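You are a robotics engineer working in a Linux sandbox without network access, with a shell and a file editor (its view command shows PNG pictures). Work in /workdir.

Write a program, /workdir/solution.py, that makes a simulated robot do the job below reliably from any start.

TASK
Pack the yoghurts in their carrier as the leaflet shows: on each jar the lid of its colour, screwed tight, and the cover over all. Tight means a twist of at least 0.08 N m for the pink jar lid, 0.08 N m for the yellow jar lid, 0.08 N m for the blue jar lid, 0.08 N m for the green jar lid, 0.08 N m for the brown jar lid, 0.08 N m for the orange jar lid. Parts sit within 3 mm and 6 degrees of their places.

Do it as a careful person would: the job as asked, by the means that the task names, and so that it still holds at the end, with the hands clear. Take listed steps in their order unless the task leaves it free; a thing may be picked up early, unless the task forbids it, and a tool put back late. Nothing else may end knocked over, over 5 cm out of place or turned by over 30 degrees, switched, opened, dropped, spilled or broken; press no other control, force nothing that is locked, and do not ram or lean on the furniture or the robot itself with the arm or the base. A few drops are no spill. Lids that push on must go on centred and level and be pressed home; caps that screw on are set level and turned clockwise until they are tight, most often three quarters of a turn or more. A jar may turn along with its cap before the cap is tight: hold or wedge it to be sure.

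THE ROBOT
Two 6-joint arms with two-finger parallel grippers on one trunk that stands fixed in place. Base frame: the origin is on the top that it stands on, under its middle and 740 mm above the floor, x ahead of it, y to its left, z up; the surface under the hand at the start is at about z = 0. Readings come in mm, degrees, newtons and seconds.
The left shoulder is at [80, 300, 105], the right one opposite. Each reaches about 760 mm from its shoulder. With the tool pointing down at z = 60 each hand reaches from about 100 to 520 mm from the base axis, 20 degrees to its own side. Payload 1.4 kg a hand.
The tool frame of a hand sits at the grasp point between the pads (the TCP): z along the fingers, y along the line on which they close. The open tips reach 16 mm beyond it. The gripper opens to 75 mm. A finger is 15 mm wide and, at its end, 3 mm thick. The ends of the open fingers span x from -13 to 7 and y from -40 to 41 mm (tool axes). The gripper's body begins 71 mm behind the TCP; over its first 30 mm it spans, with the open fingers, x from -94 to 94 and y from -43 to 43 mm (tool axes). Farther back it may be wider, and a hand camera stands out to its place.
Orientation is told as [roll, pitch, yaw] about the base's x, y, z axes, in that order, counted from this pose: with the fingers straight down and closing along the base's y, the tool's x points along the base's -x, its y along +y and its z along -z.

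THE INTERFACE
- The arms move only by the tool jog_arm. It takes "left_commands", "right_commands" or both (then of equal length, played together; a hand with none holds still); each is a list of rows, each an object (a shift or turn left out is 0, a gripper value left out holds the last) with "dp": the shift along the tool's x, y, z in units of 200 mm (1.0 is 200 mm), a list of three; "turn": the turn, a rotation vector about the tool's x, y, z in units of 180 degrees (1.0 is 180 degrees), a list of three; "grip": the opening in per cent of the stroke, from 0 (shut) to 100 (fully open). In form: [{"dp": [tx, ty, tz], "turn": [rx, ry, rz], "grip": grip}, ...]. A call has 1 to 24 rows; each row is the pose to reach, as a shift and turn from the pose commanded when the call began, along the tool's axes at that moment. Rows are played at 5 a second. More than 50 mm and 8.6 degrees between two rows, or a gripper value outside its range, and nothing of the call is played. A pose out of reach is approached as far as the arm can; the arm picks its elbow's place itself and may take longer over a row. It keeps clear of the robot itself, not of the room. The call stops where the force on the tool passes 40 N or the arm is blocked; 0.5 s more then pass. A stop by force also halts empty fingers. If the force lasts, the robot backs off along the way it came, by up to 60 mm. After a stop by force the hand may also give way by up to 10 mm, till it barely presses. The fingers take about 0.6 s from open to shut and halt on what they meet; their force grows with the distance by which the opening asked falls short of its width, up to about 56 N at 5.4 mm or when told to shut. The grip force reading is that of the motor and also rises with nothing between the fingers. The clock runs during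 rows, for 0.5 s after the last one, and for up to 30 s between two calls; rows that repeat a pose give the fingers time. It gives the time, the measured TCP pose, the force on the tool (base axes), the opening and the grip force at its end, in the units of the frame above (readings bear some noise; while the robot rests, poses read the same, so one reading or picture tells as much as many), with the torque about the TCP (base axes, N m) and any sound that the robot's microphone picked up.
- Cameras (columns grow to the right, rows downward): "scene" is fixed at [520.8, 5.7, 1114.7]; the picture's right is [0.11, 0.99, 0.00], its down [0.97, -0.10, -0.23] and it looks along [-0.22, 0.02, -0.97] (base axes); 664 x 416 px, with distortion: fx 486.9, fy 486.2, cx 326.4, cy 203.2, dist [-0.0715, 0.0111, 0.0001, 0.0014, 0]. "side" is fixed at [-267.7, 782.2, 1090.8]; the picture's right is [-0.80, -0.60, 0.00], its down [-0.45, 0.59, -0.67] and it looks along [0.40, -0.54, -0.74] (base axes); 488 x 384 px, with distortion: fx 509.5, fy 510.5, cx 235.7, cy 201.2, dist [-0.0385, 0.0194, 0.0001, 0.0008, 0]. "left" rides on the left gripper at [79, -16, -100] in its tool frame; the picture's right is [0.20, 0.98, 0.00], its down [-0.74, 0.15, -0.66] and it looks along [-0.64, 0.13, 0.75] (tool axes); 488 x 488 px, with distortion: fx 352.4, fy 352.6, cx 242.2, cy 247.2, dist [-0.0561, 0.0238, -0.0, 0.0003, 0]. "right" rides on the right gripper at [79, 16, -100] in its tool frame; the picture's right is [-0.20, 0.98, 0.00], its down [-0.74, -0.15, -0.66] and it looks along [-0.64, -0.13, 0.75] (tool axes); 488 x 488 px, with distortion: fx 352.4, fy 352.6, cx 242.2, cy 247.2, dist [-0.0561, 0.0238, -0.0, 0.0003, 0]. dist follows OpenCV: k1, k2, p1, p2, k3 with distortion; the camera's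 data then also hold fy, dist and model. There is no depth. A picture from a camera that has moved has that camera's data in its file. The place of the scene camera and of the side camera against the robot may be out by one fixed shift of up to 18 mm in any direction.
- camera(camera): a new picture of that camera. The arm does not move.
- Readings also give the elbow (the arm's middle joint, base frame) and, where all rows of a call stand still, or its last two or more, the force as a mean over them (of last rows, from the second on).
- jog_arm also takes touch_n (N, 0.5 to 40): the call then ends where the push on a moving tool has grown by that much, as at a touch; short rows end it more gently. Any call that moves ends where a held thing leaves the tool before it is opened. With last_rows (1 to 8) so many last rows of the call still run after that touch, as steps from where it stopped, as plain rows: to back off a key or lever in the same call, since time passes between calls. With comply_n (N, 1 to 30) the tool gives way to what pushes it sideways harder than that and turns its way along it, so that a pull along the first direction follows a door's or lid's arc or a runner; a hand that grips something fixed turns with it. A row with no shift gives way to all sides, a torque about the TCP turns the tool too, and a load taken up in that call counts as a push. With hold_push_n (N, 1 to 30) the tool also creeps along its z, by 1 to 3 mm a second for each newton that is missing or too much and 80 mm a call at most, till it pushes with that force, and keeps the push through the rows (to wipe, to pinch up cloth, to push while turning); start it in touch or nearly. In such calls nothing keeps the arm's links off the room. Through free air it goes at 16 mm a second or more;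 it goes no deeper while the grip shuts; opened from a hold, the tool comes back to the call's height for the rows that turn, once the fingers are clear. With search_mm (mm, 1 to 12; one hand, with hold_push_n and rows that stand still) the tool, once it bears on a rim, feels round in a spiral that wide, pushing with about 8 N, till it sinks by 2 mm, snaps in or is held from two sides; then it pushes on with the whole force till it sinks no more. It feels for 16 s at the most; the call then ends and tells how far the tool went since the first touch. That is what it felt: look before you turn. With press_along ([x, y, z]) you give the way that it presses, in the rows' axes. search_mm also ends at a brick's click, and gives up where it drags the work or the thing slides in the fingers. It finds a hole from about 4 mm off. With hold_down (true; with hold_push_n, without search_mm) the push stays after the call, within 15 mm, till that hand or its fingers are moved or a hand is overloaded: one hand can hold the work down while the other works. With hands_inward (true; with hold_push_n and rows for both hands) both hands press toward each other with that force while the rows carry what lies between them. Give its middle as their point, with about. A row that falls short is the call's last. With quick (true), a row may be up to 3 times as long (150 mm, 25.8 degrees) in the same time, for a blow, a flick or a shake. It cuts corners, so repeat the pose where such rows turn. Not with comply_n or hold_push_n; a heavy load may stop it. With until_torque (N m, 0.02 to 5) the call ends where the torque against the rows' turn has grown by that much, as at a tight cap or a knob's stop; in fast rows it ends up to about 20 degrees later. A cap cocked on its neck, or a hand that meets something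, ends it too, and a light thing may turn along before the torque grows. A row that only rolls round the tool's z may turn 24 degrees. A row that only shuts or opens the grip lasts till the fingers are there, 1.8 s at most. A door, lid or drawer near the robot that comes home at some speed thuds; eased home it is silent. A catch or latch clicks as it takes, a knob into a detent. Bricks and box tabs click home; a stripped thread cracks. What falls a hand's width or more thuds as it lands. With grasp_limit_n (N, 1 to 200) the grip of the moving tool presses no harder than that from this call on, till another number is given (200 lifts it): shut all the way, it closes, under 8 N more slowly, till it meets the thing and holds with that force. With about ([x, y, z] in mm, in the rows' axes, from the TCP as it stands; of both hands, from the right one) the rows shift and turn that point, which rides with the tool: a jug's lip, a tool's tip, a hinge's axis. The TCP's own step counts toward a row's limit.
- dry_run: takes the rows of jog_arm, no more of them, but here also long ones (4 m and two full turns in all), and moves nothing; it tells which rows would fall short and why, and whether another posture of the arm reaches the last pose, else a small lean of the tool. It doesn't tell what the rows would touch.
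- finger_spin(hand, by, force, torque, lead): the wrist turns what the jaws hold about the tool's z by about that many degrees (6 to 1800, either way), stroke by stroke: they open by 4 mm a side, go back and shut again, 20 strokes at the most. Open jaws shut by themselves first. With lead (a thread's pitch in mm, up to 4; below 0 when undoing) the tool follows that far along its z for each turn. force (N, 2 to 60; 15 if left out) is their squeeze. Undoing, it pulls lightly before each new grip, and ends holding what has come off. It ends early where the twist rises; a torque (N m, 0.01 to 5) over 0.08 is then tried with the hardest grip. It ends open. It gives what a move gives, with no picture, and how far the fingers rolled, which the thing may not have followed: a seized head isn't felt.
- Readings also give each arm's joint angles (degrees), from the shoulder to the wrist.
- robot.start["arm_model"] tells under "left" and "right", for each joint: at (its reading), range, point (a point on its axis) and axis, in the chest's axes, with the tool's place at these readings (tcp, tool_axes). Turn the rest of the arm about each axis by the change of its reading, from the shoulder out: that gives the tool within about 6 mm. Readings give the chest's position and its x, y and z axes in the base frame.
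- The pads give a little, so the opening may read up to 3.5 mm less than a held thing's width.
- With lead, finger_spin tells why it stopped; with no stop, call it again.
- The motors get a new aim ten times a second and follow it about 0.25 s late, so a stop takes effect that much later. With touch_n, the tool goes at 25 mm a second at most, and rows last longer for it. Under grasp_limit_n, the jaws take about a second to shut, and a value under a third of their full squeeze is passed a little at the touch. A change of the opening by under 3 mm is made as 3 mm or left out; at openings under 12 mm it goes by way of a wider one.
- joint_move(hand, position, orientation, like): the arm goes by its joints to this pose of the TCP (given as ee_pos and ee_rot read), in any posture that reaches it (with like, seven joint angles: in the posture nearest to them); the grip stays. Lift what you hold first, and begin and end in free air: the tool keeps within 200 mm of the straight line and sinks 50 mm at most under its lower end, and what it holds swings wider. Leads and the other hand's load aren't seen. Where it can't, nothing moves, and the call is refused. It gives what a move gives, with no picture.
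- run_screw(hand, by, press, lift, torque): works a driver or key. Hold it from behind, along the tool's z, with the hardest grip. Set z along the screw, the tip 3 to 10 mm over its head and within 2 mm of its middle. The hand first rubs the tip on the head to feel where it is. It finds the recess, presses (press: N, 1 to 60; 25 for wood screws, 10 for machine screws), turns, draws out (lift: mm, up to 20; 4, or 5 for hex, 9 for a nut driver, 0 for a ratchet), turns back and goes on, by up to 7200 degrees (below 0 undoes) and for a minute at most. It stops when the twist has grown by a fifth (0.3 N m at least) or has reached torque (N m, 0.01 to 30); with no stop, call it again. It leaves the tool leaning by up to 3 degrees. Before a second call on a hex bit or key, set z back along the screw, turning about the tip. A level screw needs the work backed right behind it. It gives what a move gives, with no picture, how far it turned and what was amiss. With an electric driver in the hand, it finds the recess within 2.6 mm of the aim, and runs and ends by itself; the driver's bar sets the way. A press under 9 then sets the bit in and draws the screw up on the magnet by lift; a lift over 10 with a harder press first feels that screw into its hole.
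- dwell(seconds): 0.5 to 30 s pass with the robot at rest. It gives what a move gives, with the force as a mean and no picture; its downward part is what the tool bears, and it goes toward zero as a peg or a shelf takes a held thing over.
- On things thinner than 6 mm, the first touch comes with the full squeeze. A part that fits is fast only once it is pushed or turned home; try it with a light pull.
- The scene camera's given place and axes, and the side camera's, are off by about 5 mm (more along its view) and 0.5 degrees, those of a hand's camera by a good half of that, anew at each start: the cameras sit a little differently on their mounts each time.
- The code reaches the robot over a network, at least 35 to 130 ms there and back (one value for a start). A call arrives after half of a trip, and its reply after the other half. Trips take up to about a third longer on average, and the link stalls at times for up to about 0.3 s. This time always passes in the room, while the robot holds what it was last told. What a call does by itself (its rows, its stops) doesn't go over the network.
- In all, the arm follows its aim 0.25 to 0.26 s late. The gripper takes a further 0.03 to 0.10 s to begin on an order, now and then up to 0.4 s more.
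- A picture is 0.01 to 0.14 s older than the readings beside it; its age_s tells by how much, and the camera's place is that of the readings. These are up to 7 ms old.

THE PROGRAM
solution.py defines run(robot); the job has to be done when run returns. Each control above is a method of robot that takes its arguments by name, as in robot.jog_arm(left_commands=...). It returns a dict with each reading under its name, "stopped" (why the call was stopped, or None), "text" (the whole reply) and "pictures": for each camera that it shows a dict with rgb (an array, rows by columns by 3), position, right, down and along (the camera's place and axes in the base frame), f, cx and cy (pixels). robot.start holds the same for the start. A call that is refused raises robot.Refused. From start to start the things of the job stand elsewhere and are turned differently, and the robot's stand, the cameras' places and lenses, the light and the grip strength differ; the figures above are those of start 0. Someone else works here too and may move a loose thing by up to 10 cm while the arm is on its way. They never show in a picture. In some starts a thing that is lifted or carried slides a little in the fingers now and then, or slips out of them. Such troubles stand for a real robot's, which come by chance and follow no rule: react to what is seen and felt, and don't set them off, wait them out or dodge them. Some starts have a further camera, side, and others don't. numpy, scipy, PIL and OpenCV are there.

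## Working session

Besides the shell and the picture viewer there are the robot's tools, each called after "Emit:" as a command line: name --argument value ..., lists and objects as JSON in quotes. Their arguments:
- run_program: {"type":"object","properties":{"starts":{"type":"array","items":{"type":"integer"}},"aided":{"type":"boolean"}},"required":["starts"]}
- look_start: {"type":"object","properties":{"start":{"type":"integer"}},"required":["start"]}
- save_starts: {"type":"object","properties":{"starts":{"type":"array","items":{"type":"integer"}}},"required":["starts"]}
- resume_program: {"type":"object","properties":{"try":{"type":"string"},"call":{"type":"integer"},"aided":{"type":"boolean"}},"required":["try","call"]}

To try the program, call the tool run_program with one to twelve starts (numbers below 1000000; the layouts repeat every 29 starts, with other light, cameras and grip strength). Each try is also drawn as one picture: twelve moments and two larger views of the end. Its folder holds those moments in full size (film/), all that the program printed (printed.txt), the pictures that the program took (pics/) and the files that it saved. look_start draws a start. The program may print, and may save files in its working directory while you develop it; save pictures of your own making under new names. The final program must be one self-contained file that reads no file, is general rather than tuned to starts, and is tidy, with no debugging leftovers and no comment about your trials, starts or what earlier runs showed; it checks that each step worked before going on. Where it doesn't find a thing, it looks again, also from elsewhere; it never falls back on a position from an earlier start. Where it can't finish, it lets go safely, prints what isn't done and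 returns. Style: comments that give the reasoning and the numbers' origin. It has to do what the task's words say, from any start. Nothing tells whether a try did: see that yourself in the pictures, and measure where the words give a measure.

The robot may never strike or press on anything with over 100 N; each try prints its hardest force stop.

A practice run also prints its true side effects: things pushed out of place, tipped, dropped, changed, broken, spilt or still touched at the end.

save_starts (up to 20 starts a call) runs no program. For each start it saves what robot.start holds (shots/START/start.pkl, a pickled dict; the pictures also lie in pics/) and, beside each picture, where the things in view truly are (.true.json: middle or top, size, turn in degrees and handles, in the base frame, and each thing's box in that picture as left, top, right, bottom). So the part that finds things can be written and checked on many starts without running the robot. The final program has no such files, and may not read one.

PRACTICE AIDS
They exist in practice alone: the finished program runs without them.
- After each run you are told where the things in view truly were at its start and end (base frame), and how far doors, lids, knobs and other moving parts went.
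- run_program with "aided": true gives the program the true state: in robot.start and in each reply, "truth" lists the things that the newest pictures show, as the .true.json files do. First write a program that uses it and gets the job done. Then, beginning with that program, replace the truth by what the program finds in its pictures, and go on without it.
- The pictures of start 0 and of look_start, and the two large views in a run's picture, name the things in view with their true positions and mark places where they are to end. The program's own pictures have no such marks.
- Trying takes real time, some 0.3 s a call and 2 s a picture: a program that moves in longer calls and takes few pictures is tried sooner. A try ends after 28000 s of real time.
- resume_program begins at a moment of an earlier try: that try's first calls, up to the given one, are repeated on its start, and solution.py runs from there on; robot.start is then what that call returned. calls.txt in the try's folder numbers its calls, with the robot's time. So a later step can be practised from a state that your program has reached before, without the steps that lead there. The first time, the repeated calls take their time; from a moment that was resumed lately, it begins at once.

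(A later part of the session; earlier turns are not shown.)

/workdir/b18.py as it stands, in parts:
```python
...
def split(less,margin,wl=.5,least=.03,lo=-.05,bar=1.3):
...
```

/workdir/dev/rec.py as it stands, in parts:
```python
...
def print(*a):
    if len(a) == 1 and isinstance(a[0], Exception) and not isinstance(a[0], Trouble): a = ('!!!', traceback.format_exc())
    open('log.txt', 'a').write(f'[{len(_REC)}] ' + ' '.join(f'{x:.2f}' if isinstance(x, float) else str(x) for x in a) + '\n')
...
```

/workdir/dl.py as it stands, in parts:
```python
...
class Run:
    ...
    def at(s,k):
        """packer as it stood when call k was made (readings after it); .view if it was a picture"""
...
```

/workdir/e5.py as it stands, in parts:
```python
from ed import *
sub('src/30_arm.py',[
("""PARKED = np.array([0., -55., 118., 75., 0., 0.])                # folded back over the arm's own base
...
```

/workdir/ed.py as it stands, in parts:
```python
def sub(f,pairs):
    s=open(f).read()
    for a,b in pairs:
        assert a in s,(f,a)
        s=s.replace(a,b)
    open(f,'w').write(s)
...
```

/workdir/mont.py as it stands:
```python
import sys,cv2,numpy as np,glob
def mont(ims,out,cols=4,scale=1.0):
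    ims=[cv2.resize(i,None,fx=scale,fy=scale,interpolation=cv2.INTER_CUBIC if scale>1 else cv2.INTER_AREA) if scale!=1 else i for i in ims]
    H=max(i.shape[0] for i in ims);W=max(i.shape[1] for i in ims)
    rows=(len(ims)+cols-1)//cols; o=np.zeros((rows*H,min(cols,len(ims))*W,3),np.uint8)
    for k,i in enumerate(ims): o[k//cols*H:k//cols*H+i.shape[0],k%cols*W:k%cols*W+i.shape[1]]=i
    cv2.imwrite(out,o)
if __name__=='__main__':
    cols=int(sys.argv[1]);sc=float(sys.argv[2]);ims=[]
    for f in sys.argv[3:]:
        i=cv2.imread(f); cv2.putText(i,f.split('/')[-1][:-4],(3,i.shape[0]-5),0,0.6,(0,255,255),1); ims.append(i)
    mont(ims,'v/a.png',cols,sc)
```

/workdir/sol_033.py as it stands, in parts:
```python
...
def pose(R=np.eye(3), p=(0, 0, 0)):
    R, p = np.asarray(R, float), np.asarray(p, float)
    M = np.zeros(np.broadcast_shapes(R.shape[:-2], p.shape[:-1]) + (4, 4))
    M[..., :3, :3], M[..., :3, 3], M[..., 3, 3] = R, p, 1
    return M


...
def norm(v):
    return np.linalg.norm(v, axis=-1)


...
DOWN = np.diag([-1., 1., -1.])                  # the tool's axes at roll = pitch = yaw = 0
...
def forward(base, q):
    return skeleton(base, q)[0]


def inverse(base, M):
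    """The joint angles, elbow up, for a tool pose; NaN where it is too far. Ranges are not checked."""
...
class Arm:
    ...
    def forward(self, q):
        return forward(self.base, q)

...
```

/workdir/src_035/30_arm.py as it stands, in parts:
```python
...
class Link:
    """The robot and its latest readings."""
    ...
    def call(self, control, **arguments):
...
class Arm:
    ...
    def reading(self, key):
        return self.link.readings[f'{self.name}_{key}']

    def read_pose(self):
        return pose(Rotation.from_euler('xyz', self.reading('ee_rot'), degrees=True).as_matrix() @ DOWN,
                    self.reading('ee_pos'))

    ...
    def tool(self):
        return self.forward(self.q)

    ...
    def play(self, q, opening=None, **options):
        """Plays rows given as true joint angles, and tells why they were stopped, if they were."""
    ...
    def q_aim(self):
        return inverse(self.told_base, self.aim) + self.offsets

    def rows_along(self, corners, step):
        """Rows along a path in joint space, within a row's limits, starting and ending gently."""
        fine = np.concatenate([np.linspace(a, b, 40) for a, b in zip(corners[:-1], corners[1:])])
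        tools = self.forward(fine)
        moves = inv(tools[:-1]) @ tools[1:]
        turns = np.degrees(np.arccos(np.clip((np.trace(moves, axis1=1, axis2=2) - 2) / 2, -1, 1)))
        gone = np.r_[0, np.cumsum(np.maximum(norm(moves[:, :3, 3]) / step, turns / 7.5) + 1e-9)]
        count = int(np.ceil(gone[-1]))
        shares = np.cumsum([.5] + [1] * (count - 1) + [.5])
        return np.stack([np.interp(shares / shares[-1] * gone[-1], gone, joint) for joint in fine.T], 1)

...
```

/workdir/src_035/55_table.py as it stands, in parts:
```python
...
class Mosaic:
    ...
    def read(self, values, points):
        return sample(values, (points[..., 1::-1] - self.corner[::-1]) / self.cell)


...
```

```bash
cd /workdir && cp sol_033.py solution.py && cat > x39.py <<'EOF'
from dl import *
def tn(n):
    w=n.split(); return 'carrier cover' if n=='cover' else f'{w[0]} yoghurt jar' if w[1]=='jar' else f'{w[0]} jar lid'
def scan(d):
    r=Run(d); out=[]
    for k,e in enumerate(r.rec[:-1]):
        rp=e.get('reply',{})
        if e['control']!='jog_arm' or not rp.get('truth'): continue
        T={t['name']:t for t in rp['truth']}
        for h,side in ('left',1),('right',-1):
            a=e['state']['arms'][h]
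            if h+'_commands' not in e['kw'] or not a['held'] or tn(a['held']) not in T: continue
            if rp[h+'_gripper_width']>60 or rp[h+'_gripper_width']<10: continue
            M=pose(Rotation.from_euler('xyz',rp[h+'_ee_rot'],degrees=True).as_matrix()@DOWN,rp[h+'_ee_pos'])
            q=inverse(np.array([60.,300*side,105]),M); at=forward(a['base'],q+a['offsets'])@a['grip']
            out.append((k,h,a['held'],at[:3,3]-T[tn(a['held'])]['centre'],q,a['offsets'],e['tag'],rp['time']))
    return out
if __name__=='__main__':
  for d in sorted(glob.glob('/workdir/runs/'+sys.argv[1])):
    if not os.path.exists(d+'/rec.pkl'): continue
    try: o=scan(d)
    except Exception as ex: print(d,ex); continue
    if not o: continue
    off={h:x[5][3].round(1) for x in o for h in [x[1]]}
    print(d.split('/')[-1],int(d.split('start')[1])%29,off,[(x[0],x[1][0],x[2][-3:],x[3].round().astype(int).tolist(),int(x[4][2]),x[6].split('/')[-1]) for x in o if norm(x[3])>18][:6],flush=True)
EOF
python3 x39.py '03[245]_*' | cut -c1-420
```

```text
032_start1009 23 {'left': np.float64(0.8), 'right': np.float64(2.0)} []
032_start1013 27 {'left': np.float64(2.1), 'right': np.float64(5.0)} [(271, 'r', 'jar', [0, -6, 34], 85, 'take')]
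032_start1022 7 {'left': np.float64(-1.3), 'right': np.float64(7.1)} []
032_start1040 25 {'left': np.float64(-1.6), 'right': np.float64(4.0)} []
032_start1061 17 {'left': np.float64(0.3), 'right': np.float64(0.8)} []
032_start1067 23 {'left': np.float64(0.9), 'right': np.float64(2.1)} [(280, 'r', 'jar', [-58, -56, 115], 56, 'set_down'), (282, 'r', 'jar', [-59, -56, 115], 55, 'back_off')]
032_start1078 5 {'left': np.float64(1.4), 'right': np.float64(-2.2)} []
032_start1079 6 {'left': np.float64(-1.2), 'right': np.float64(1.5)} []
032_start299 9 {'left': np.float64(0.3), 'right': np.float64(-0.2)} [(104, 'l', 'jar', [-17, -12, 15], 94, 'set_down'), (106, 'l', 'jar', [-29, -21, -1], 105, 'set_down'), (107, 'l', 'jar', [-29, -20, -2], 105, 'set_down'), (108, 'l', 'jar', [-29, -19, -4], 108, 'set_down'), (109, 'l', 'jar', [-29, -19, -4], 108, 'set_down')]
032_start313 23 {'left': np.float64(0.2), 'right': np.float64(1.7)} []
034_start406 0 {'left': np.float64(0.6), 'right': np.float64(0.3)} []
034_start407 1 {'left': np.float64(1.9), 'right': np.float64(1.1)} []
034_start408 2 {'left': np.float64(2.4), 'right': np.float64(-0.4)} []
034_start409 3 {'left': np.float64(-0.3), 'right': np.float64(-5.7)} []
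034_start410 4 {'left': np.float64(-3.1), 'right': np.float64(-1.9)} []
034_start414 8 {'left': np.float64(1.8), 'right': np.float64(-1.7)} []
034_start416 10 {'left': np.float64(3.1), 'right': np.float64(0.5)} []
034_start418 12 {'left': np.float64(-0.3), 'right': np.float64(4.7)} [(110, 'r', 'jar', [-1, -6, 53], 87, 'back_off')]
034_start420 14 {'left': np.float64(3.8), 'right': np.float64(3.3)} []
034_start422 16 {'left': np.float64(2.5), 'right': np.float64(-3.9)} []
035_start435 0 {'left': np.float64(1.0), 'right': np.float64(0.3)} []
035_start436 1 {'left': np.float64(2.1), 'right': np.float64(0.4)} []
035_start437 2 {'left': np.float64(2.5), 'right': np.float64(0.5)} []
035_start445 10 {'left': np.float64(2.5), 'right': np.float64(-0.4)} [(198, 'l', 'jar', [-13, 8, 11], 49, 'set_down'), (199, 'l', 'jar', [-11, 9, 11], 49, 'set_down'), (201, 'l', 'jar', [-12, 10, 10], 54, 'set_down'), (307, 'l', 'jar', [-5, -32, 110], 93, 'back_off'), (354, 'r', 'jar', [-5, -2, 48], 77, 'back_off'), (704, 'l', 'ver', [4, 1, 35], 95, 'take')]
035_start447 12 {'left': np.float64(0.2), 'right': np.float64(4.9)} []
035_start448 13 {'right': np.float64(3.7), 'left': np.float64(3.9)} []
035_start452 17 {'right': np.float64(0.6), 'left': np.float64(-0.2)} []
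035_start457 22 {'left': np.float64(0.2), 'right': np.float64(-8.4)} [(397, 'r', 'lid', [19, 1, 20], 29, 'take'), (399, 'r', 'lid', [31, 12, 39], 106, 'approach')]
035_start458 23 {'left': np.float64(0.5), 'right': np.float64(1.5)} [(340, 'r', 'jar', [-9, -16, 10], 80, 'set_down'), (341, 'r', 'jar', [10, -12, 14], 120, 'set_down'), (343, 'r', 'jar', [9, -11, 13], 127, 'set_down'), (344, 'r', 'jar', [9, -11, 13], 127, 'set_down'), (346, 'r', 'jar', [8, -11, 13], 128, 'set_down')]
035_start462 27 {'left': np.float64(3.9), 'right': np.float64(2.7)} []
```

```bash
cd /workdir && python3 - <<'EOF'
from x39 import *
for d in '035_start457','024_start109':
    o=scan(d)
    print(d,len(o))
    for x in o:
        if x[1]=='right' and (norm(x[3])>9 or (d[:3]=='035' and 390<x[0]<412)): print(x[0],x[2],x[3].round(),x[4].round(),x[6].split('/')[-1],x[7])
r=Run('035_start457')
for k in range(385,400):
    e=r.rec[k]; rp=e.get('reply',{}); T={t['name']:t for t in rp.get('truth') or []}
    print(k,e['control'],len(e['kw'].get('right_commands',[])),rp.get('time'),rp.get('right_ee_pos'),rp.get('right_joint angles'),rp.get('right_ft_force'),rp.get('right_wrist_torque'),rp.get('right_gripper_width'),T.get('pink jar lid',{}).get('centre'),T.get('pink jar lid',{}).get('tilt'))
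EOF
```

```text
035_start457 221
335 orange jar [-4. -7.  5.] [ 32.  10. 116.  68. -17.  50.] set_down 692.5
396 pink lid [-4. -2. -6.] [ -1.  64.  29.  79. -13. -17.] take 807.6
397 pink lid [19.  1. 20.] [  0.  58.  29.  82. -13. -18.] take 809.0
399 pink lid [31. 12. 39.] [ 20.   4. 106.  64.  37.  64.] approach 815.9
400 pink lid [3. 1. 8.] [ 21.   4. 107.  68.  37.  64.] back_off 817.0
401 pink lid [-5. -1.  1.] [21.  4. 97. 77. 37. 64.] back_off 819.0
402 pink lid [-4. -1.  1.] [ 21.   4. 101.  64.  38.  64.] approach 820.5
405 pink lid [-4. -3.  1.] [ 21.   6. 102.  64.  38.  64.] approach 823.2
406 pink lid [-4. -2.  1.] [ 20.   7. 103.  63.  38.  63.] line_up 826.6
407 pink lid [-5. -2.  1.] [ 21.   6. 103.  64.  38.  63.] line_up 830.1
408 pink lid [-5. -2.  2.] [ 21.   6. 102.  64.  38.  63.] line_up 833.5
410 pink lid [-4. -2.  2.] [ 20.   7. 106.  59.  40.  64.] sink 839.7
411 pink lid [-3. -2.  2.] [ 48.  11. 101.  68. -39. -79.] tighten 844.1
024_start109 240
480 pink lid [ 0. -3. 10.] [-6. 57. 41. 71. 10. 14.] take 945.9
481 pink lid [ 1. -4. 13.] [-6. 53. 38. 77. 10. 14.] take 947.3
788 brown lid [-9.  1.  2.] [ 58.  11. 107.  45. -43. -55.] tighten 1568.2
789 brown lid [-11.   3.   1.] [ 59.  16.  99.  57. -45. -69.] tighten 1569.9
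794 brown lid [-9. -3.  1.] [ 47.  -5. 128.  17.  -8.  -8.] tighten 1577.7
795 brown lid [-11.  -3.   1.] [ 50.  -4. 127.  18. -18. -17.] tighten 1579.5
796 brown lid [-25.  10.  -7.] [ 60.  19.  95.  64. -45. -78.] tighten 1582.3
385 camera 0 None None None None None None [559.0, -335.0, 15.0] 18
386 jog_arm 12 795.7 [533.7, -317.8, 72.3] [1.4, 46.1, 0.0, 51.7, 69.4, 104.8, 17.8] [-6.7, -1.1, -1.9] [-0.01, -0.02, 0.07] 66.0 [559.0, -335.0, 15.0] 18
387 camera 0 None None None None None None [559.0, -335.0, 15.0] 18
388 jog_arm 3 797.5 [547.5, -323.8, 46.7] [0.0, 55.5, 0.0, 40.4, 74.2, 103.0, 18.4] [-9.4, -0.1, -2.7] [-0.08, 0.03, 0.01] 66.0 [559.0, -335.0, 15.0] 18
389 jog_arm 2 798.5 [551.1, -322.9, 47.3] [0.1, 54.2, 0.0, 42.6, 71.8, 102.8, 18.3] [-0.8, 0.8, -1.5] [0.0, -0.03, -0.01] 66.0 [559.0, -335.0, 15.0] 18
390 camera 0 None None None None None None [559.0, -335.0, 15.0] 18
391 jog_arm 2 800.2 [550.6, -323.2, 51.2] [0.0, 55.9, 0.0, 38.5, 75.0, 102.8, 17.9] [-6.1, 0.0, -3.1] [-0.05, -0.06, -0.03] 66.0 [559.0, -335.0, 15.0] 18
392 jog_arm 2 801.3 [554.3, -323.3, 59.7] [0.1, 55.6, 0.0, 37.1, 75.3, 102.8, 17.9] [1.2, 0.3, -0.1] [0.0, 0.03, 0.02] 66.0 [559.0, -335.0, 15.0] 18
393 jog_arm 2 802.4 [552.2, -323.7, 58.4] [0.0, 55.1, 0.0, 38.4, 74.8, 102.8, 18.1] [-9.7, 0.4, -3.4] [-0.01, -0.06, -0.06] 66.0 [559.0, -335.0, 15.0] 18
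394 jog_arm 4 803.9 [562.2, -330.1, 26.1] [-0.7, 59.9, 0.0, 36.6, 72.7, 102.7, 17.5] [-8.4, 0.6, -2.0] [-0.03, -0.02, -0.01] 66.0 [559.0, -335.0, 15.0] 18
395 jog_arm 2 806.1 [564.1, -330.6, 28.6] [-0.7, 60.0, 0.0, 36.0, 72.6, 102.9, 17.3] [2.8, 0.2, 1.7] [-0.02, 0.05, -0.04] 47.4 [558.0, -337.0, 15.0] 18
396 jog_arm 4 807.6 [558.0, -330.7, 22.7] [-0.7, 64.3, 0.0, 29.0, 78.5, 102.9, 17.3] [8.4, 0.2, -0.8] [-0.02, 0.09, 0.02] 47.4 [561.0, -337.0, 26.0] 17
397 jog_arm 4 809.0 [548.3, -322.7, 72.6] [0.1, 58.2, 0.0, 29.1, 82.3, 102.9, 18.2] [0.5, -0.1, -1.2] [-0.03, 0.0, 0.03] 47.4 [529.0, -331.0, 51.0] 19
398 camera 0 None None None None None None [529.0, -331.0, 51.0] 19
399 jog_arm 21 815.9 [311.9, -133.4, 108.9] [20.5, 4.0, 0.0, 106.1, 63.9, 53.2, -64.2] [-1.9, 0.3, -2.9] [-0.01, 0.01, 0.02] 47.6 [274.0, -124.0, 66.0] 8
```

```bash
cd /workdir && cat > dev/probe_tail.py <<'EOF'

def run(robot):
    link=Link(robot); link.call('dwell',seconds=.5)
    a=Arm(link,'right'); a.offsets=np.array(OFF); a.base=np.array(BASE); a.grip=np.array(GRIP); a.aim=np.array(AIM)
    np.set_printoptions(precision=1,suppress=True,linewidth=200)
    def show(tag):
        T={t['name']:t for t in link.readings.get('truth') or []}
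        c=T.get('pink jar lid',{}).get('centre',[0,0,0])
        print(tag,link.readings['time'],'read',a.read_pose()[:3,3],'aim',a.aim[:3,3],'q',a.q-a.offsets,np.array(a.reading('joint angles')),'true',c,'err',(a.tool@a.grip)[:3,3]-c)
    show('start')
    for k in range(3): link.call('dwell',seconds=1); show('dwell')
    for k in range(8):
        a.play(a.rows_along([a.q_aim,a.q_aim+[0,-4,4,0,0,0]],30)); show('step')
        link.call('dwell',seconds=1); show('   dwell')
EOF
python3 - <<'EOF'
from dl import *
r=Run('035_start457'); p=r.at(398); a=p.arms[1]
s=''.join(open(f).read() for f in sorted(glob.glob('/workdir/src/*.py')))
s+=f'\nOFF={a.offsets.tolist()}\nBASE={a.base.tolist()}\nGRIP={r.rec[399]["state"]["arms"]["right"]["grip"].tolist()}\nAIM={a.aim.tolist()}\n'
open('/workdir/probe_head.py','w').write(s)
EOF
cat probe_head.py dev/probe_tail.py > solution.py
```

```text
(no output)
```

Emit:
resume_program --try "035_start457" --call 398 --aided true

```text
start 457: the program ran to its end; ended at 837 s after 20 calls; force stops 0; side effects: yog pink lid is still touched; picture: runs/037_start457/film.png
truly, at the start (base frame, mm): yoghurt carrier middle [362.0, -24.0, 30.0], turned -90.0 degrees; pink yoghurt jar middle [179.0, 328.0, 44.0], turned 49.0 degrees; yellow yoghurt jar middle [499.0, -257.0, 50.0], turned 43.0 degrees; blue yoghurt jar middle [157.0, 175.0, 38.0], turned 129.0 degrees; green yoghurt jar middle [445.0, -408.0, 50.0], turned -2.0 degrees; brown yoghurt jar middle [283.0, 316.0, 50.0], turned -89.0 degrees; orange yoghurt jar middle [582.0, -66.0, 32.0], turned 140.0 degrees; carrier cover middle [450.0, 350.0, 54.0], turned -178.0 degrees; pink jar lid middle [559.0, -335.0, 15.0], turned 1.0 degrees; yellow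 jar lid middle [270.0, -436.0, 16.0], turned -1.0 degrees; blue jar lid middle [192.0, -318.0, 16.0], turned 71.0 degrees; green jar lid middle [401.0, -231.0, 20.0], turned 75.0 degrees; brown jar lid middle [355.0, -430.0, 18.0], turned -81.0 degrees; orange jar lid middle [219.0, 35.0, 20.0], turned 63.0 degrees; jar board middle [372.0, -24.0, 6.0], turned -90.0 degrees; carton leaflet middle [703.0, -243.0, 133.0], turned -90.0 degrees
truly, at the end (base frame, mm): yoghurt carrier middle [362.0, -24.0, 30.0], turned -90.0 degrees; pink yoghurt jar middle [322.0, -101.0, 56.0], turned -180.0 degrees; yellow yoghurt jar middle [323.0, -24.0, 56.0], turned 0.0 degrees; blue yoghurt jar middle [323.0, 51.0, 56.0], turned 90.0 degrees; green yoghurt jar middle [401.0, -101.0, 56.0], turned 0.0 degrees; brown yoghurt jar middle [403.0, -25.0, 56.0], turned 90.0 degrees; orange yoghurt jar middle [403.0, 53.0, 56.0], turned -180.0 degrees; carrier cover middle [450.0, 350.0, 54.0], turned -178.0 degrees; pink jar lid middle [449.0, -330.0, 163.0], turned -1.0 degrees; yellow jar lid middle [270.0, -436.0, 16.0], turned -1.0 degrees; blue jar lid middle [192.0, -318.0, 16.0], turned 71.0 degrees; green jar lid middle [401.0, -231.0, 20.0], turned 75.0 degrees; brown jar lid middle [355.0, -430.0, 18.0], turned -81.0 degrees; orange jar lid middle [219.0, 35.0, 20.0], turned 63.0 degrees; carton leaflet middle [705.0, -243.0, 133.0], turned -91.0 degrees; jar board middle [372.0, -24.0, 6.0], turned -90.0 degrees
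 0.2  49.8   0.   38.5  82.1 102.9  18.3] true [521.0, -331.0, 84.0] err [ 8.8 -2.   9.5]
step 821.7 read [ 514.9 -322.1  113.7] aim [ 513.7 -321.   119.4] q [  0.2  46.2  41.7  81.8 -13.  -18.4] [  0.2  46.2   0.   41.7  81.8 102.9  18.3] true [514.0, -331.0, 98.0] err [ 7.5 -2.2  9.6]
   dwell 823.3 read [ 513.3 -321.9  112.5] aim [ 513.7 -321.   119.4] q [  0.2  46.1  42.1  81.9 -12.9 -18.3] [  0.2  46.1   0.   42.2  81.8 102.9  18.3] true [514.0, -330.0, 98.0] err [ 5.9 -3.   8.1]
step 824.4 read [ 502.5 -322.   127.1] aim [ 500.3 -321.1  132.1] q [  0.2  42.2  45.5  81.7 -12.9 -18.3] [  0.2  42.3   0.   45.4  81.8 103.   18.3] true [506.0, -330.0, 115.0] err [ 3.2 -3.1  6.2]
   dwell 826.0 read [ 502.1 -322.1  127.1] aim [ 500.3 -321.1  132.1] q [  0.2  42.5  45.2  82.1 -13.  -18.4] [  0.2  42.3   0.   45.4  81.9 103.   18.3] true [506.0, -330.0, 115.0] err [ 2.7 -3.2  6. ]
step 827.0 read [ 490.5 -322.2  140.9] aim [ 486.  -321.2  143.8] q [  0.2  38.2  49.2  81.5 -12.9 -18.3] [  0.2  38.3   0.   49.   81.6 103.   18.3] true [497.0, -330.0, 130.0] err [ 0.3 -3.4  5.4]
   dwell 828.7 read [ 489.9 -322.   140.9] aim [ 486.  -321.2  143.8] q [  0.2  38.3  48.9  81.8 -13.  -18.3] [  0.2  38.3   0.   49.   81.8 103.   18.3] true [496.0, -330.0, 130.0] err [ 0.6 -3.2  5.3]
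step 829.7 read [ 475.5 -321.7  152. ] aim [ 471.  -321.3  154.4] q [  0.3  33.9  53.6  81.1 -12.9 -18.3] [  0.3  34.    0.   53.5  81.2 103.   18.4] true [483.0, -330.0, 142.0] err [-0.7 -2.9  4.7]
   dwell 831.4 read [ 475.1 -321.8  151.8] aim [ 471.  -321.3  154.4] q [  0.3  34.   53.4  81.4 -12.9 -18.3] [  0.3  34.    0.   53.5  81.4 103.   18.4] true [482.0, -330.0, 142.0] err [-0.2 -3.   4.3]
step 832.5 read [ 459.1 -321.3  162.5] aim [ 455.3 -321.4  164. ] q [  0.4  29.9  57.4  81.5 -13.  -18.4] [  0.4  29.9   0.   57.4  81.5 103.   18.4] true [467.0, -330.0, 153.0] err [-1.2 -2.6  4. ]
   dwell 834.2 read [ 458.5 -322.1  162.1] aim [ 455.3 -321.4  164. ] q [  0.2  29.9  57.5  81.6 -12.9 -18.4] [  0.2  29.9   0.   57.6  81.5 103.   18.4] true [467.0, -330.0, 153.0] err [-1.8 -3.5  3.5]
step 835.2 read [ 441.5 -321.7  172.4] aim [ 438.9 -321.5  172.5] q [  0.3  25.9  61.2  82.  -12.9 -18.4] [  0.3  25.9   0.   61.2  82.  103.   18.4] true [450.0, -330.0, 163.0] err [-1.8 -3.1  3.7]
   dwell 836.8 read [ 440.5 -321.7  171.7] aim [ 438.9 -321.5  172.5] q [  0.3  25.7  61.6  81.8 -13.  -18.4] [  0.3  25.7   0.   61.6  81.9 103.   18.4] true [449.0, -330.0, 163.0] err [-1.8 -3.1  2.9]
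```

```bash
cd /workdir && cp sol_033.py solution.py; head -9 runs/037_start457/printed.txt
```

```text
start 810.3 read [ 548.4 -322.9   72.6] aim [ 548.1 -320.8   76.3] q [  0.1  58.2  29.2  82.2 -13.  -18.2] [  0.1  58.3   0.   29.1  82.3 102.9  18.2] true [529.0, -331.0, 51.0] err [26.1 -2.9 15.7]
dwell 812.0 read [ 548.4 -322.8   72.7] aim [ 548.1 -320.8   76.3] q [  0.1  58.2  29.1  82.3 -13.  -18.2] [  0.1  58.3   0.   29.   82.3 102.9  18.2] true [529.0, -331.0, 51.0] err [26.1 -2.8 15.8]
dwell 813.6 read [ 548.4 -322.8   72.8] aim [ 548.1 -320.8   76.3] q [  0.1  58.2  29.1  82.3 -13.  -18.2] [  0.1  58.2   0.   29.   82.3 102.9  18.2] true [529.0, -331.0, 51.0] err [26.1 -2.8 15.9]
dwell 815.2 read [ 548.5 -322.7   72.9] aim [ 548.1 -320.8   76.3] q [  0.1  58.3  28.8  82.4 -13.  -18.2] [  0.1  58.2   0.   29.   82.3 102.9  18.2] true [529.0, -331.0, 51.0] err [26.2 -2.7 16. ]
step 816.3 read [ 542.1 -323.2   94. ] aim [ 537.6 -320.8   91.5] q [  0.1  52.7  34.6  80.4 -12.9 -18.1] [  0.1  52.8   0.   34.5  80.5 102.9  18.2] true [515.0, -331.0, 54.0] err [34.2 -3.2 35.6]
   dwell 817.9 read [ 536.5 -322.6   96.1] aim [ 537.6 -320.8   91.5] q [  0.1  52.2  35.   81.4 -12.9 -18.2] [  0.2  52.2   0.   35.   81.5 102.9  18.2] true [529.0, -331.0, 79.0] err [14.4 -2.6 11.9]
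step 819.0 read [ 524.3 -322.2  100.1] aim [ 526.1 -320.9  105.9] q [  0.2  49.7  38.7  81.8 -12.9 -18.3] [  0.2  49.7   0.   38.6  81.9 103.   18.3] true [516.0, -331.0, 78.0] err [14.9 -2.2 15.7]
   dwell 820.6 read [ 523.3 -322.   100.1] aim [ 526.1 -320.9  105.9] q [  0.2  49.6  38.7  82.  -13.  -18.3] [  0.2  49.8   0.   38.5  82.1 102.9  18.3] true [521.0, -331.0, 84.0] err [ 8.8 -2.   9.5]
step 821.7 read [ 514.9 -322.1  113.7] aim [ 513.7 -321.   119.4] q [  0.2  46.2  41.7  81.8 -13.  -18.4] [  0.2  46.2   0.   41.7  81.8 102.9  18.3] true [514.0, -331.0, 98.0] err [ 7.5 -2.2  9.6]
```

```bash
cd /workdir && python3 - <<'EOF'
from x39 import *
r=Run('024_start109')
for k in range(446,461):
    e=r.rec[k]; rp=e.get('reply',{})
    print(k,e['control'],e['tag'][-18:],len(e['kw'].get('right_commands',[])),rp.get('time'),rp.get('right_ee_pos'),rp.get('right_joint angles'),rp.get('right_ft_force'))
rows=[]
for d in sorted(glob.glob('/workdir/runs/03[245]_*')):
    if not os.path.exists(d+'/rec.pkl'): continue
    o=scan(d)
    for h in 'left','right':
        x=[y for y in o if y[1]==h and y[6].split('/')[-1] in('take','approach','line_up','set_down')]
        if not x: continue
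        med=np.median([y[3] for y in x],0)
        lo=[y for y in x if y[4][2]<42]
        if lo: print(d[-12:],h[0],x[0][5][3].round(1),[(y[0],int(y[4][2]),(y[3]-med).round().astype(int).tolist()) for y in sorted(lo,key=lambda y:y[4][2])[:4]])
EOF
```

```text
446 jog_arm /pack/seat_jar 2 894.1 [328.7, -103.0, 69.5] [15.1, 6.1, 0.0, 122.2, 36.0, 32.1, -61.9] [-0.6, -0.4, -0.2]
447 jog_arm /pack/seat_jar 5 895.7 [329.4, -145.4, 101.5] [6.6, 5.5, 0.0, 114.7, 57.6, 30.0, -77.8] [-2.5, 0.3, -1.2]
448 camera /pack/seat_jar 0 None None None None
449 jog_arm /pack/fetch/locate 13 899.8 [505.7, -341.8, 120.1] [0.0, 18.1, 0.0, 88.6, 50.9, 89.2, -90.4] [-4.7, -0.5, -1.5]
450 camera /pack/fetch/locate 0 None None None None
451 jog_arm /pack/fetch/take 19 904.6 [539.6, -318.2, 81.8] [1.8, 50.5, 0.0, 41.8, 76.3, 107.7, 24.3] [-0.1, 0.2, 1.7]
452 camera /pack/fetch/take 0 None None None None
453 jog_arm /pack/fetch/take 4 906.5 [551.7, -318.4, 49.1] [1.5, 56.9, 0.0, 37.4, 75.9, 107.1, 24.3] [3.3, 0.6, 1.6]
454 camera /pack/fetch/take 0 None None None None
455 jog_arm /pack/back_off 6 908.8 [534.7, -304.5, 74.2] [3.2, 58.9, 0.0, 27.8, 87.1, 107.1, 25.8] [5.9, 0.2, 0.5]
456 jog_arm pack/review/locate 4 910.3 [501.9, -316.5, 127.6] [-0.7, 31.6, 0.0, 63.2, 67.4, 99.2, 20.8] [4.4, 0.5, 1.7]
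457 camera pack/review/locate 0 None None None None
458 jog_arm pack/review/locate 8 913.4 [474.6, -362.2, 91.8] [-13.8, 18.7, 0.0, 92.2, 44.4, 70.5, -24.4] [-4.2, 2.0, -2.4]
459 jog_arm pack/review/locate 14 916.8 [523.1, -346.3, 143.1] [-0.4, 20.2, 0.0, 81.5, 53.8, 89.6, -90.8] [-5.0, 0.9, -2.3]
460 joint_move pack/review/locate 0 917.6 [523.0, -346.4, 143.3] [-0.4, 20.2, 0.0, 81.6, 53.8, 89.6, -90.8] [-0.6, -0.1, -0.1]
32_start1009 r 2.0 [(301, 41, [1, -6, -4])]
32_start1013 r 5.0 [(299, 32, [1, 2, 1]), (301, 32, [1, 1, 6]), (300, 35, [2, 0, 1])]
32_start1022 r 7.1 [(205, 28, [1, 2, 1]), (204, 30, [-1, 2, 2]), (206, 32, [-1, 1, 1]), (208, 32, [-1, 1, 1])]
32_start1040 r 4.0 [(353, 30, [1, 3, 2]), (352, 33, [2, 2, 2]), (354, 35, [1, 2, 1]), (351, 37, [1, 1, 2])]
32_start1061 l 0.3 [(218, 35, [-1, 0, 1]), (219, 36, [-1, 0, 0]), (220, 38, [-1, 0, 1]), (217, 38, [0, 1, 0])]
32_start1061 r 0.8 [(280, 28, [0, 1, 0]), (283, 29, [1, 0, 0]), (279, 29, [1, -1, 0]), (282, 31, [1, 0, 1])]
32_start1067 r 2.1 [(565, 38, [-3, 1, -4]), (277, 41, [-1, -2, -5])]
32_start1078 l 1.4 [(267, 41, [-1, -2, 1])]
32_start1079 l -1.2 [(426, 39, [-3, -1, 2]), (425, 41, [-2, 0, 1])]
32_start1079 r 1.5 [(178, 36, [-1, 0, 1]), (176, 37, [0, -1, 2]), (173, 38, [1, 0, 2]), (124, 39, [0, 0, 0])]
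032_start299 l 0.3 [(448, 41, [2, 0, 1])]
032_start299 r -0.2 [(578, 39, [2, 0, 3]), (582, 40, [1, 1, 2]), (583, 41, [1, 1, 2]), (580, 41, [2, 1, 1])]
032_start313 r 1.7 [(293, 39, [0, -4, -1]), (294, 41, [-1, -2, -1])]
034_start407 l 1.9 [(325, 40, [0, 2, 6]), (324, 41, [0, 1, 6])]
034_start410 l -3.1 [(272, 35, [3, -5, -2]), (271, 40, [3, -3, -3])]
034_start414 l 1.8 [(296, 36, [-3, 0, 4]), (295, 40, [-1, 1, 3])]
034_start414 r -1.7 [(119, 40, [-1, -1, 3]), (118, 40, [-1, 0, 3])]
034_start416 l 3.1 [(375, 36, [0, 1, -2])]
035_start437 l 2.5 [(301, 37, [1, 1, -1]), (302, 38, [1, 2, 0])]
035_start445 l 2.5 [(401, 41, [1, 0, -2])]
035_start445 r -0.4 [(613, 29, [-1, -3, -5]), (612, 35, [-3, -5, -6])]
035_start448 l 3.9 [(322, 40, [2, -2, 1]), (321, 40, [0, -5, 0])]
035_start452 r 0.6 [(290, 33, [1, 0, -1]), (284, 33, [1, 0, 0]), (282, 34, [1, -2, 0]), (304, 34, [1, 0, 0])]
035_start457 r -8.4 [(396, 28, [0, 0, -8]), (397, 29, [23, 2, 18])]
035_start458 r 1.5 [(337, 41, [-1, -1, 0])]
```

```bash
cd /workdir && cat > dev/probe_tail.py <<'EOF'

def run(robot):
    link=Link(robot); link.call('dwell',seconds=.5)
    a=Arm(link,'right'); a.offsets=np.array(OFF); a.base=np.array(BASE); a.grip=np.array(GRIP); a.aim=np.array(AIM)
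    np.set_printoptions(precision=1,suppress=True,linewidth=200)
    def show(tag):
        T={t['name']:t for t in link.readings.get('truth') or []}
        c=T.get('pink jar lid',{}).get('centre',[0,0,0])
        print(tag,link.readings['time'],link.readings['stopped'],'q',a.q-a.offsets,'true',c,'err',(a.tool@a.grip)[:3,3]-c)
    a.play(a.rows_along([a.q_aim,a.q_aim+[0,-20,10,0,0,0]],30)); link.call('dwell',seconds=3); show('raised')
    q0=a.q_aim.copy()
    for elbow in 45,41,37,34,31:
        q=q0.copy(); q[1:4]=[36,elbow,74]
        a.play(a.rows_along([a.q_aim,q],30)); show(f'to {elbow}'); link.call('dwell',seconds=2); show('   dwell')
        a.play(a.rows_along([a.q_aim,q+[3,-12,25,-5,5,10]],30)); show('   short way back'); link.call('dwell',seconds=2); show('   dwell')
        a.play(a.rows_along([a.q_aim,q],30)); link.call('dwell',seconds=2)
        a.play(a.rows_along([a.q_aim,np.array([10,-8,95,60,30,60.])],30)); show('   long way back'); link.call('dwell',seconds=3); show('   dwell')
EOF
cat probe_head.py dev/probe_tail.py > solution.py
```

```text
(no output)
```

Emit:
resume_program --try "035_start457" --call 398 --aided true

```text
start 457: the program ran to its end; ended at 922 s after 43 calls; force stops 0; side effects: yog pink lid is still touched; picture: runs/038_start457/film.png
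truly, at the start (base frame, mm): yoghurt carrier middle [362.0, -24.0, 30.0], turned -90.0 degrees; pink yoghurt jar middle [179.0, 328.0, 44.0], turned 49.0 degrees; yellow yoghurt jar middle [499.0, -257.0, 50.0], turned 43.0 degrees; blue yoghurt jar middle [157.0, 175.0, 38.0], turned 129.0 degrees; green yoghurt jar middle [445.0, -408.0, 50.0], turned -2.0 degrees; brown yoghurt jar middle [283.0, 316.0, 50.0], turned -89.0 degrees; orange yoghurt jar middle [582.0, -66.0, 32.0], turned 140.0 degrees; carrier cover middle [450.0, 350.0, 54.0], turned -178.0 degrees; pink jar lid middle [559.0, -335.0, 15.0], turned 1.0 degrees; yellow jar lid middle [270.0, -436.0, 16.0], turned -1.0 degrees; blue jar lid middle [192.0, -318.0, 16.0], turned 71.0 degrees; green jar lid middle [401.0, -231.0, 20.0], turned 75.0 degrees; brown jar lid middle [355.0, -430.0, 18.0], turned -81.0 degrees; orange jar lid middle [219.0, 35.0, 20.0], turned 63.0 degrees; jar board middle [372.0, -24.0, 6.0], turned -90.0 degrees; carton leaflet middle [703.0, -243.0, 133.0], turned -90.0 degrees
truly, at the end (base frame, mm): yoghurt carrier middle [362.0, -24.0, 30.0], turned -90.0 degrees; pink yoghurt jar middle [322.0, -101.0, 56.0], turned -180.0 degrees; yellow yoghurt jar middle [323.0, -24.0, 56.0], turned 0.0 degrees; blue yoghurt jar middle [323.0, 51.0, 56.0], turned 90.0 degrees; green yoghurt jar middle [401.0, -101.0, 56.0], turned 0.0 degrees; brown yoghurt jar middle [403.0, -25.0, 56.0], turned 90.0 degrees; orange yoghurt jar middle [403.0, 53.0, 56.0], turned -180.0 degrees; carrier cover middle [450.0, 350.0, 54.0], turned -178.0 degrees; pink jar lid middle [351.0, -185.0, 213.0], turned 93.0 degrees; yellow jar lid middle [270.0, -436.0, 16.0], turned -1.0 degrees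; blue jar lid middle [192.0, -318.0, 16.0], turned 71.0 degrees; green jar lid middle [401.0, -231.0, 20.0], turned 75.0 degrees; brown jar lid middle [355.0, -430.0, 18.0], turned -81.0 degrees; orange jar lid middle [219.0, 35.0, 20.0], turned 63.0 degrees; jar board middle [372.0, -24.0, 6.0], turned -90.0 degrees; carton leaflet middle [705.0, -243.0, 133.0], turned -91.0 degrees
err [-1.2 -4.3  1.6]
   dwell 841.5 None q [  0.6  35.8  40.2  82.9 -13.  -18.2] true [512.0, -326.0, 195.0] err [ 1.1 -4.2  6.4]
   short way back 842.9 None q [ 3.1 25.1 65.8 77.3 -8.2 -8.9] true [444.0, -301.0, 134.0] err [ 8.5 -2.  17.2]
   dwell 845.6 None q [ 3.3 24.9 66.3 77.3 -8.3 -8.8] true [452.0, -300.0, 146.0] err [-1.6 -2.2  3.4]
   long way back 853.3 None q [ 9.6 -7.4 94.4 68.8 30.8 59.8] true [355.0, -184.0, 221.0] err [-3.2 -0.2  1.8]
   dwell 857.0 None q [ 9.6 -7.3 94.2 69.  30.8 59.9] true [355.0, -184.0, 221.0] err [-3.3 -0.1  1.6]
to 37 860.7 None q [  0.3  35.9  37.5  82.8 -12.9 -18.2] true [524.0, -328.0, 228.0] err [ -5.   -4.1 -12.2]
   dwell 863.4 None q [  0.4  35.9  37.3  82.5 -12.9 -18.2] true [518.0, -328.0, 209.0] err [ 2.6 -3.6  8. ]
   short way back 864.8 None q [ 3.1 24.2 63.1 75.6 -8.3 -8.6] true [453.0, -302.0, 145.0] err [14.8 -0.4 28.8]
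   dwell 867.4 None q [ 3.1 24.3 63.6 76.4 -8.3 -8.6] true [464.0, -301.0, 167.0] err [-1.3 -1.8  3. ]
   long way back 875.2 None q [ 9.8 -8.  94.6 68.7 30.7 59.9] true [354.0, -183.0, 223.0] err [-3.9 -0.4  1.5]
   dwell 878.8 None q [ 9.8 -7.9 94.6 68.8 30.7 59.9] true [353.0, -183.0, 223.0] err [-2.9 -0.4  1.2]
to 34 882.5 None q [  0.6  35.   35.   83.9 -12.8 -18.3] true [523.0, -325.0, 256.0] err [ -5.7  -4.2 -21. ]
   dwell 885.1 None q [  0.6  35.4  34.1  83.  -12.7 -18.2] true [520.0, -326.0, 230.0] err [ 3.1 -3.2  8.8]
   short way back 886.5 None q [ 3.2 24.  59.6 75.4 -8.3 -8.8] true [461.0, -301.0, 160.0] err [17.5 -0.5 35.7]
   dwell 889.2 None q [ 3.1 24.  59.9 76.6 -8.2 -8.7] true [473.0, -300.0, 188.0] err [-0.7 -2.1  3.5]
   long way back 896.9 None q [ 9.6 -7.6 95.8 68.3 30.9 60. ] true [351.0, -184.0, 210.0] err [-1.5 -0.2  6.2]
   dwell 900.6 None q [ 9.6 -7.6 95.5 68.4 30.8 60. ] true [353.0, -184.0, 216.0] err [-3.  -0.2  1.6]
to 31 904.2 None q [  0.6  37.2  29.8  83.8 -12.8 -18.2] true [536.0, -325.0, 285.0] err [ -5.8  -4.4 -38.7]
   dwell 906.9 None q [  0.6  37.2  30.4  83.1 -12.8 -18.2] true [527.0, -326.0, 233.0] err [ 5.2 -3.1 11. ]
   short way back 908.3 None q [ 3.  23.  56.8 75.8 -7.9 -8.4] true [461.0, -301.0, 172.0] err [20.9 -0.5 46.5]
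   dwell 910.9 None q [ 3.1 22.8 57.2 76.8 -8.  -8.5] true [477.0, -300.0, 212.0] err [-0.4 -1.4  4.2]
   long way back 918.7 None q [ 9.5 -8.  96.  68.5 30.9 59.6] true [345.0, -186.0, 200.0] err [ 2.7  0.9 16.6]
   dwell 922.3 None q [ 9.5 -7.9 96.1 68.5 30.9 59.7] true [351.0, -185.0, 213.0] err [-3.8  0.   2. ]
```

```bash
cd /workdir && cp sol_033.py solution.py; cat runs/038_start457/printed.txt
```

```text
raised 815.9 None q [  0.4  37.2  40.8  81.4 -13.  -18.3] true [517.0, -329.0, 181.0] err [ 3.  -2.6  7.8]
to 45 816.9 None q [  0.2  36.   44.2  82.2 -12.9 -18.3] true [505.0, -329.0, 172.0] err [ 1.5 -4.2  5.9]
   dwell 819.6 None q [  0.4  36.   44.3  82.3 -13.  -18.4] true [505.0, -329.0, 171.0] err [ 1.1 -2.9  6.3]
   short way back 821.0 None q [ 3.3 24.6 70.  77.4 -8.2 -8.9] true [431.0, -301.0, 120.0] err [ 5.4 -1.9 12.9]
   dwell 823.6 None q [ 3.3 24.5 70.7 77.4 -8.1 -8.8] true [436.0, -300.0, 128.0] err [-2.6 -2.7  2.6]
   long way back 831.4 None q [10.  -7.9 94.9 68.4 30.6 59.3] true [354.0, -182.0, 221.0] err [-4.  -0.2  1.6]
   dwell 835.0 None q [10.  -7.9 95.  68.3 30.6 59.3] true [353.0, -182.0, 221.0] err [-3.  -0.2  1.4]
to 41 838.9 None q [  0.5  35.8  40.   83.  -12.8 -18.1] true [514.0, -326.0, 200.0] err [-1.2 -4.3  1.6]
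   dwell 841.5 None q [  0.6  35.8  40.2  82.9 -13.  -18.2] true [512.0, -326.0, 195.0] err [ 1.1 -4.2  6.4]
   short way back 842.9 None q [ 3.1 25.1 65.8 77.3 -8.2 -8.9] true [444.0, -301.0, 134.0] err [ 8.5 -2.  17.2]
   dwell 845.6 None q [ 3.3 24.9 66.3 77.3 -8.3 -8.8] true [452.0, -300.0, 146.0] err [-1.6 -2.2  3.4]
   long way back 853.3 None q [ 9.6 -7.4 94.4 68.8 30.8 59.8] true [355.0, -184.0, 221.0] err [-3.2 -0.2  1.8]
   dwell 857.0 None q [ 9.6 -7.3 94.2 69.  30.8 59.9] true [355.0, -184.0, 221.0] err [-3.3 -0.1  1.6]
to 37 860.7 None q [  0.3  35.9  37.5  82.8 -12.9 -18.2] true [524.0, -328.0, 228.0] err [ -5.   -4.1 -12.2]
   dwell 863.4 None q [  0.4  35.9  37.3  82.5 -12.9 -18.2] true [518.0, -328.0, 209.0] err [ 2.6 -3.6  8. ]
   short way back 864.8 None q [ 3.1 24.2 63.1 75.6 -8.3 -8.6] true [453.0, -302.0, 145.0] err [14.8 -0.4 28.8]
   dwell 867.4 None q [ 3.1 24.3 63.6 76.4 -8.3 -8.6] true [464.0, -301.0, 167.0] err [-1.3 -1.8  3. ]
   long way back 875.2 None q [ 9.8 -8.  94.6 68.7 30.7 59.9] true [354.0, -183.0, 223.0] err [-3.9 -0.4  1.5]
   dwell 878.8 None q [ 9.8 -7.9 94.6 68.8 30.7 59.9] true [353.0, -183.0, 223.0] err [-2.9 -0.4  1.2]
to 34 882.5 None q [  0.6  35.   35.   83.9 -12.8 -18.3] true [523.0, -325.0, 256.0] err [ -5.7  -4.2 -21. ]
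   dwell 885.1 None q [  0.6  35.4  34.1  83.  -12.7 -18.2] true [520.0, -326.0, 230.0] err [ 3.1 -3.2  8.8]
   short way back 886.5 None q [ 3.2 24.  59.6 75.4 -8.3 -8.8] true [461.0, -301.0, 160.0] err [17.5 -0.5 35.7]
   dwell 889.2 None q [ 3.1 24.  59.9 76.6 -8.2 -8.7] true [473.0, -300.0, 188.0] err [-0.7 -2.1  3.5]
   long way back 896.9 None q [ 9.6 -7.6 95.8 68.3 30.9 60. ] true [351.0, -184.0, 210.0] err [-1.5 -0.2  6.2]
   dwell 900.6 None q [ 9.6 -7.6 95.5 68.4 30.8 60. ] true [353.0, -184.0, 216.0] err [-3.  -0.2  1.6]
to 31 904.2 None q [  0.6  37.2  29.8  83.8 -12.8 -18.2] true [536.0, -325.0, 285.0] err [ -5.8  -4.4 -38.7]
   dwell 906.9 None q [  0.6  37.2  30.4  83.1 -12.8 -18.2] true [527.0, -326.0, 233.0] err [ 5.2 -3.1 11. ]
   short way back 908.3 None q [ 3.  23.  56.8 75.8 -7.9 -8.4] true [461.0, -301.0, 172.0] err [20.9 -0.5 46.5]
   dwell 910.9 None q [ 3.1 22.8 57.2 76.8 -8.  -8.5] true [477.0, -300.0, 212.0] err [-0.4 -1.4  4.2]
   long way back 918.7 None q [ 9.5 -8.  96.  68.5 30.9 59.6] true [345.0, -186.0, 200.0] err [ 2.7  0.9 16.6]
   dwell 922.3 None q [ 9.5 -7.9 96.1 68.5 30.9 59.7] true [351.0, -185.0, 213.0] err [-3.8  0.   2. ]
```

```bash
cd /workdir && cat > e8.py <<'EOF'
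from ed import *
sub('src/30_arm.py', [('''        """Rows along a path in joint space, within a row's limits, starting and ending gently."""
''', '''        """Rows along a path in joint space, within a row's limits, starting and ending gently. The straighter the
        elbow, the slower it has to move, or the hand strays from its readings by centimetres."""
'''), ('''        gone = np.r_[0, np.cumsum(np.maximum(norm(moves[:, :3, 3]) / step, turns / 7.5) + 1e-9)]
''', '''        stretch = 1 / np.sin(np.radians(np.clip(fine[:, 2] - FOREARM_BEND, 12, 90)))
        lengths = np.max([norm(moves[:, :3, 3]) / step, turns / 7.5, abs(np.diff(stretch)) / .12], 0)
        gone = np.r_[0, np.cumsum(lengths + 1e-9)]
''')])
EOF
python3 e8.py && grep -n "FOREARM_BEND" src/*.py && python3 - <<'EOF'
from dl import *
r=Run('035_start457'); p=r.at(398); a=p.arms[1]
s=''.join(open(f).read() for f in sorted(glob.glob('/workdir/src/*.py')))
s+=f'\nOFF={a.offsets.tolist()}\nBASE={a.base.tolist()}\nGRIP={r.rec[399]["state"]["arms"]["right"]["grip"].tolist()}\nAIM={a.aim.tolist()}\n'
open('/workdir/probe_head.py','w').write(s)
EOF
python3 - <<'EOF'
s=open('/workdir/dev/probe_tail.py').read()
s=s.replace("    a.play(a.rows_along([a.q_aim,a.q_aim+[0,-20,10,0,0,0]],30)); link.call('dwell',seconds=3); show('raised')\n",
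"""    for q in a.rows_along([a.q_aim,a.q_aim+[0,-20,10,0,0,0],np.array([10,-8,95,60,30,60.])],30).reshape(1,-1,6): print(len(q)); a.play(q); show('away')
    a.play(a.rows_along([a.q_aim,np.array([.6,36,45,74,-14,-18.])],30)); link.call('dwell',seconds=3); show('raised')
""").replace("for elbow in 45,41,37,34,31:","for elbow in 41,34,30:")
open('/workdir/dev/probe_tail.py','w').write(s)
EOF
cat probe_head.py dev/probe_tail.py > solution.py
```

```text
src/10_geometry.py:96:UPPER_ARM, FOREARM, FOREARM_BEND, WRIST = 264., 252.25, 13.76, 74.
src/10_geometry.py:108:    wrist = elbow + FOREARM * (yaw @ rot(1, q[..., 1] + q[..., 2] - FOREARM_BEND))[..., 2]
src/10_geometry.py:132:    elbow = np.degrees(bend) + FOREARM_BEND
src/30_arm.py:6:STRAIGHTEST = FOREARM_BEND + 16                                 # a straighter elbow could tip over
src/30_arm.py:168:        stretch = 1 / np.sin(np.radians(np.clip(fine[:, 2] - FOREARM_BEND, 12, 90)))
```

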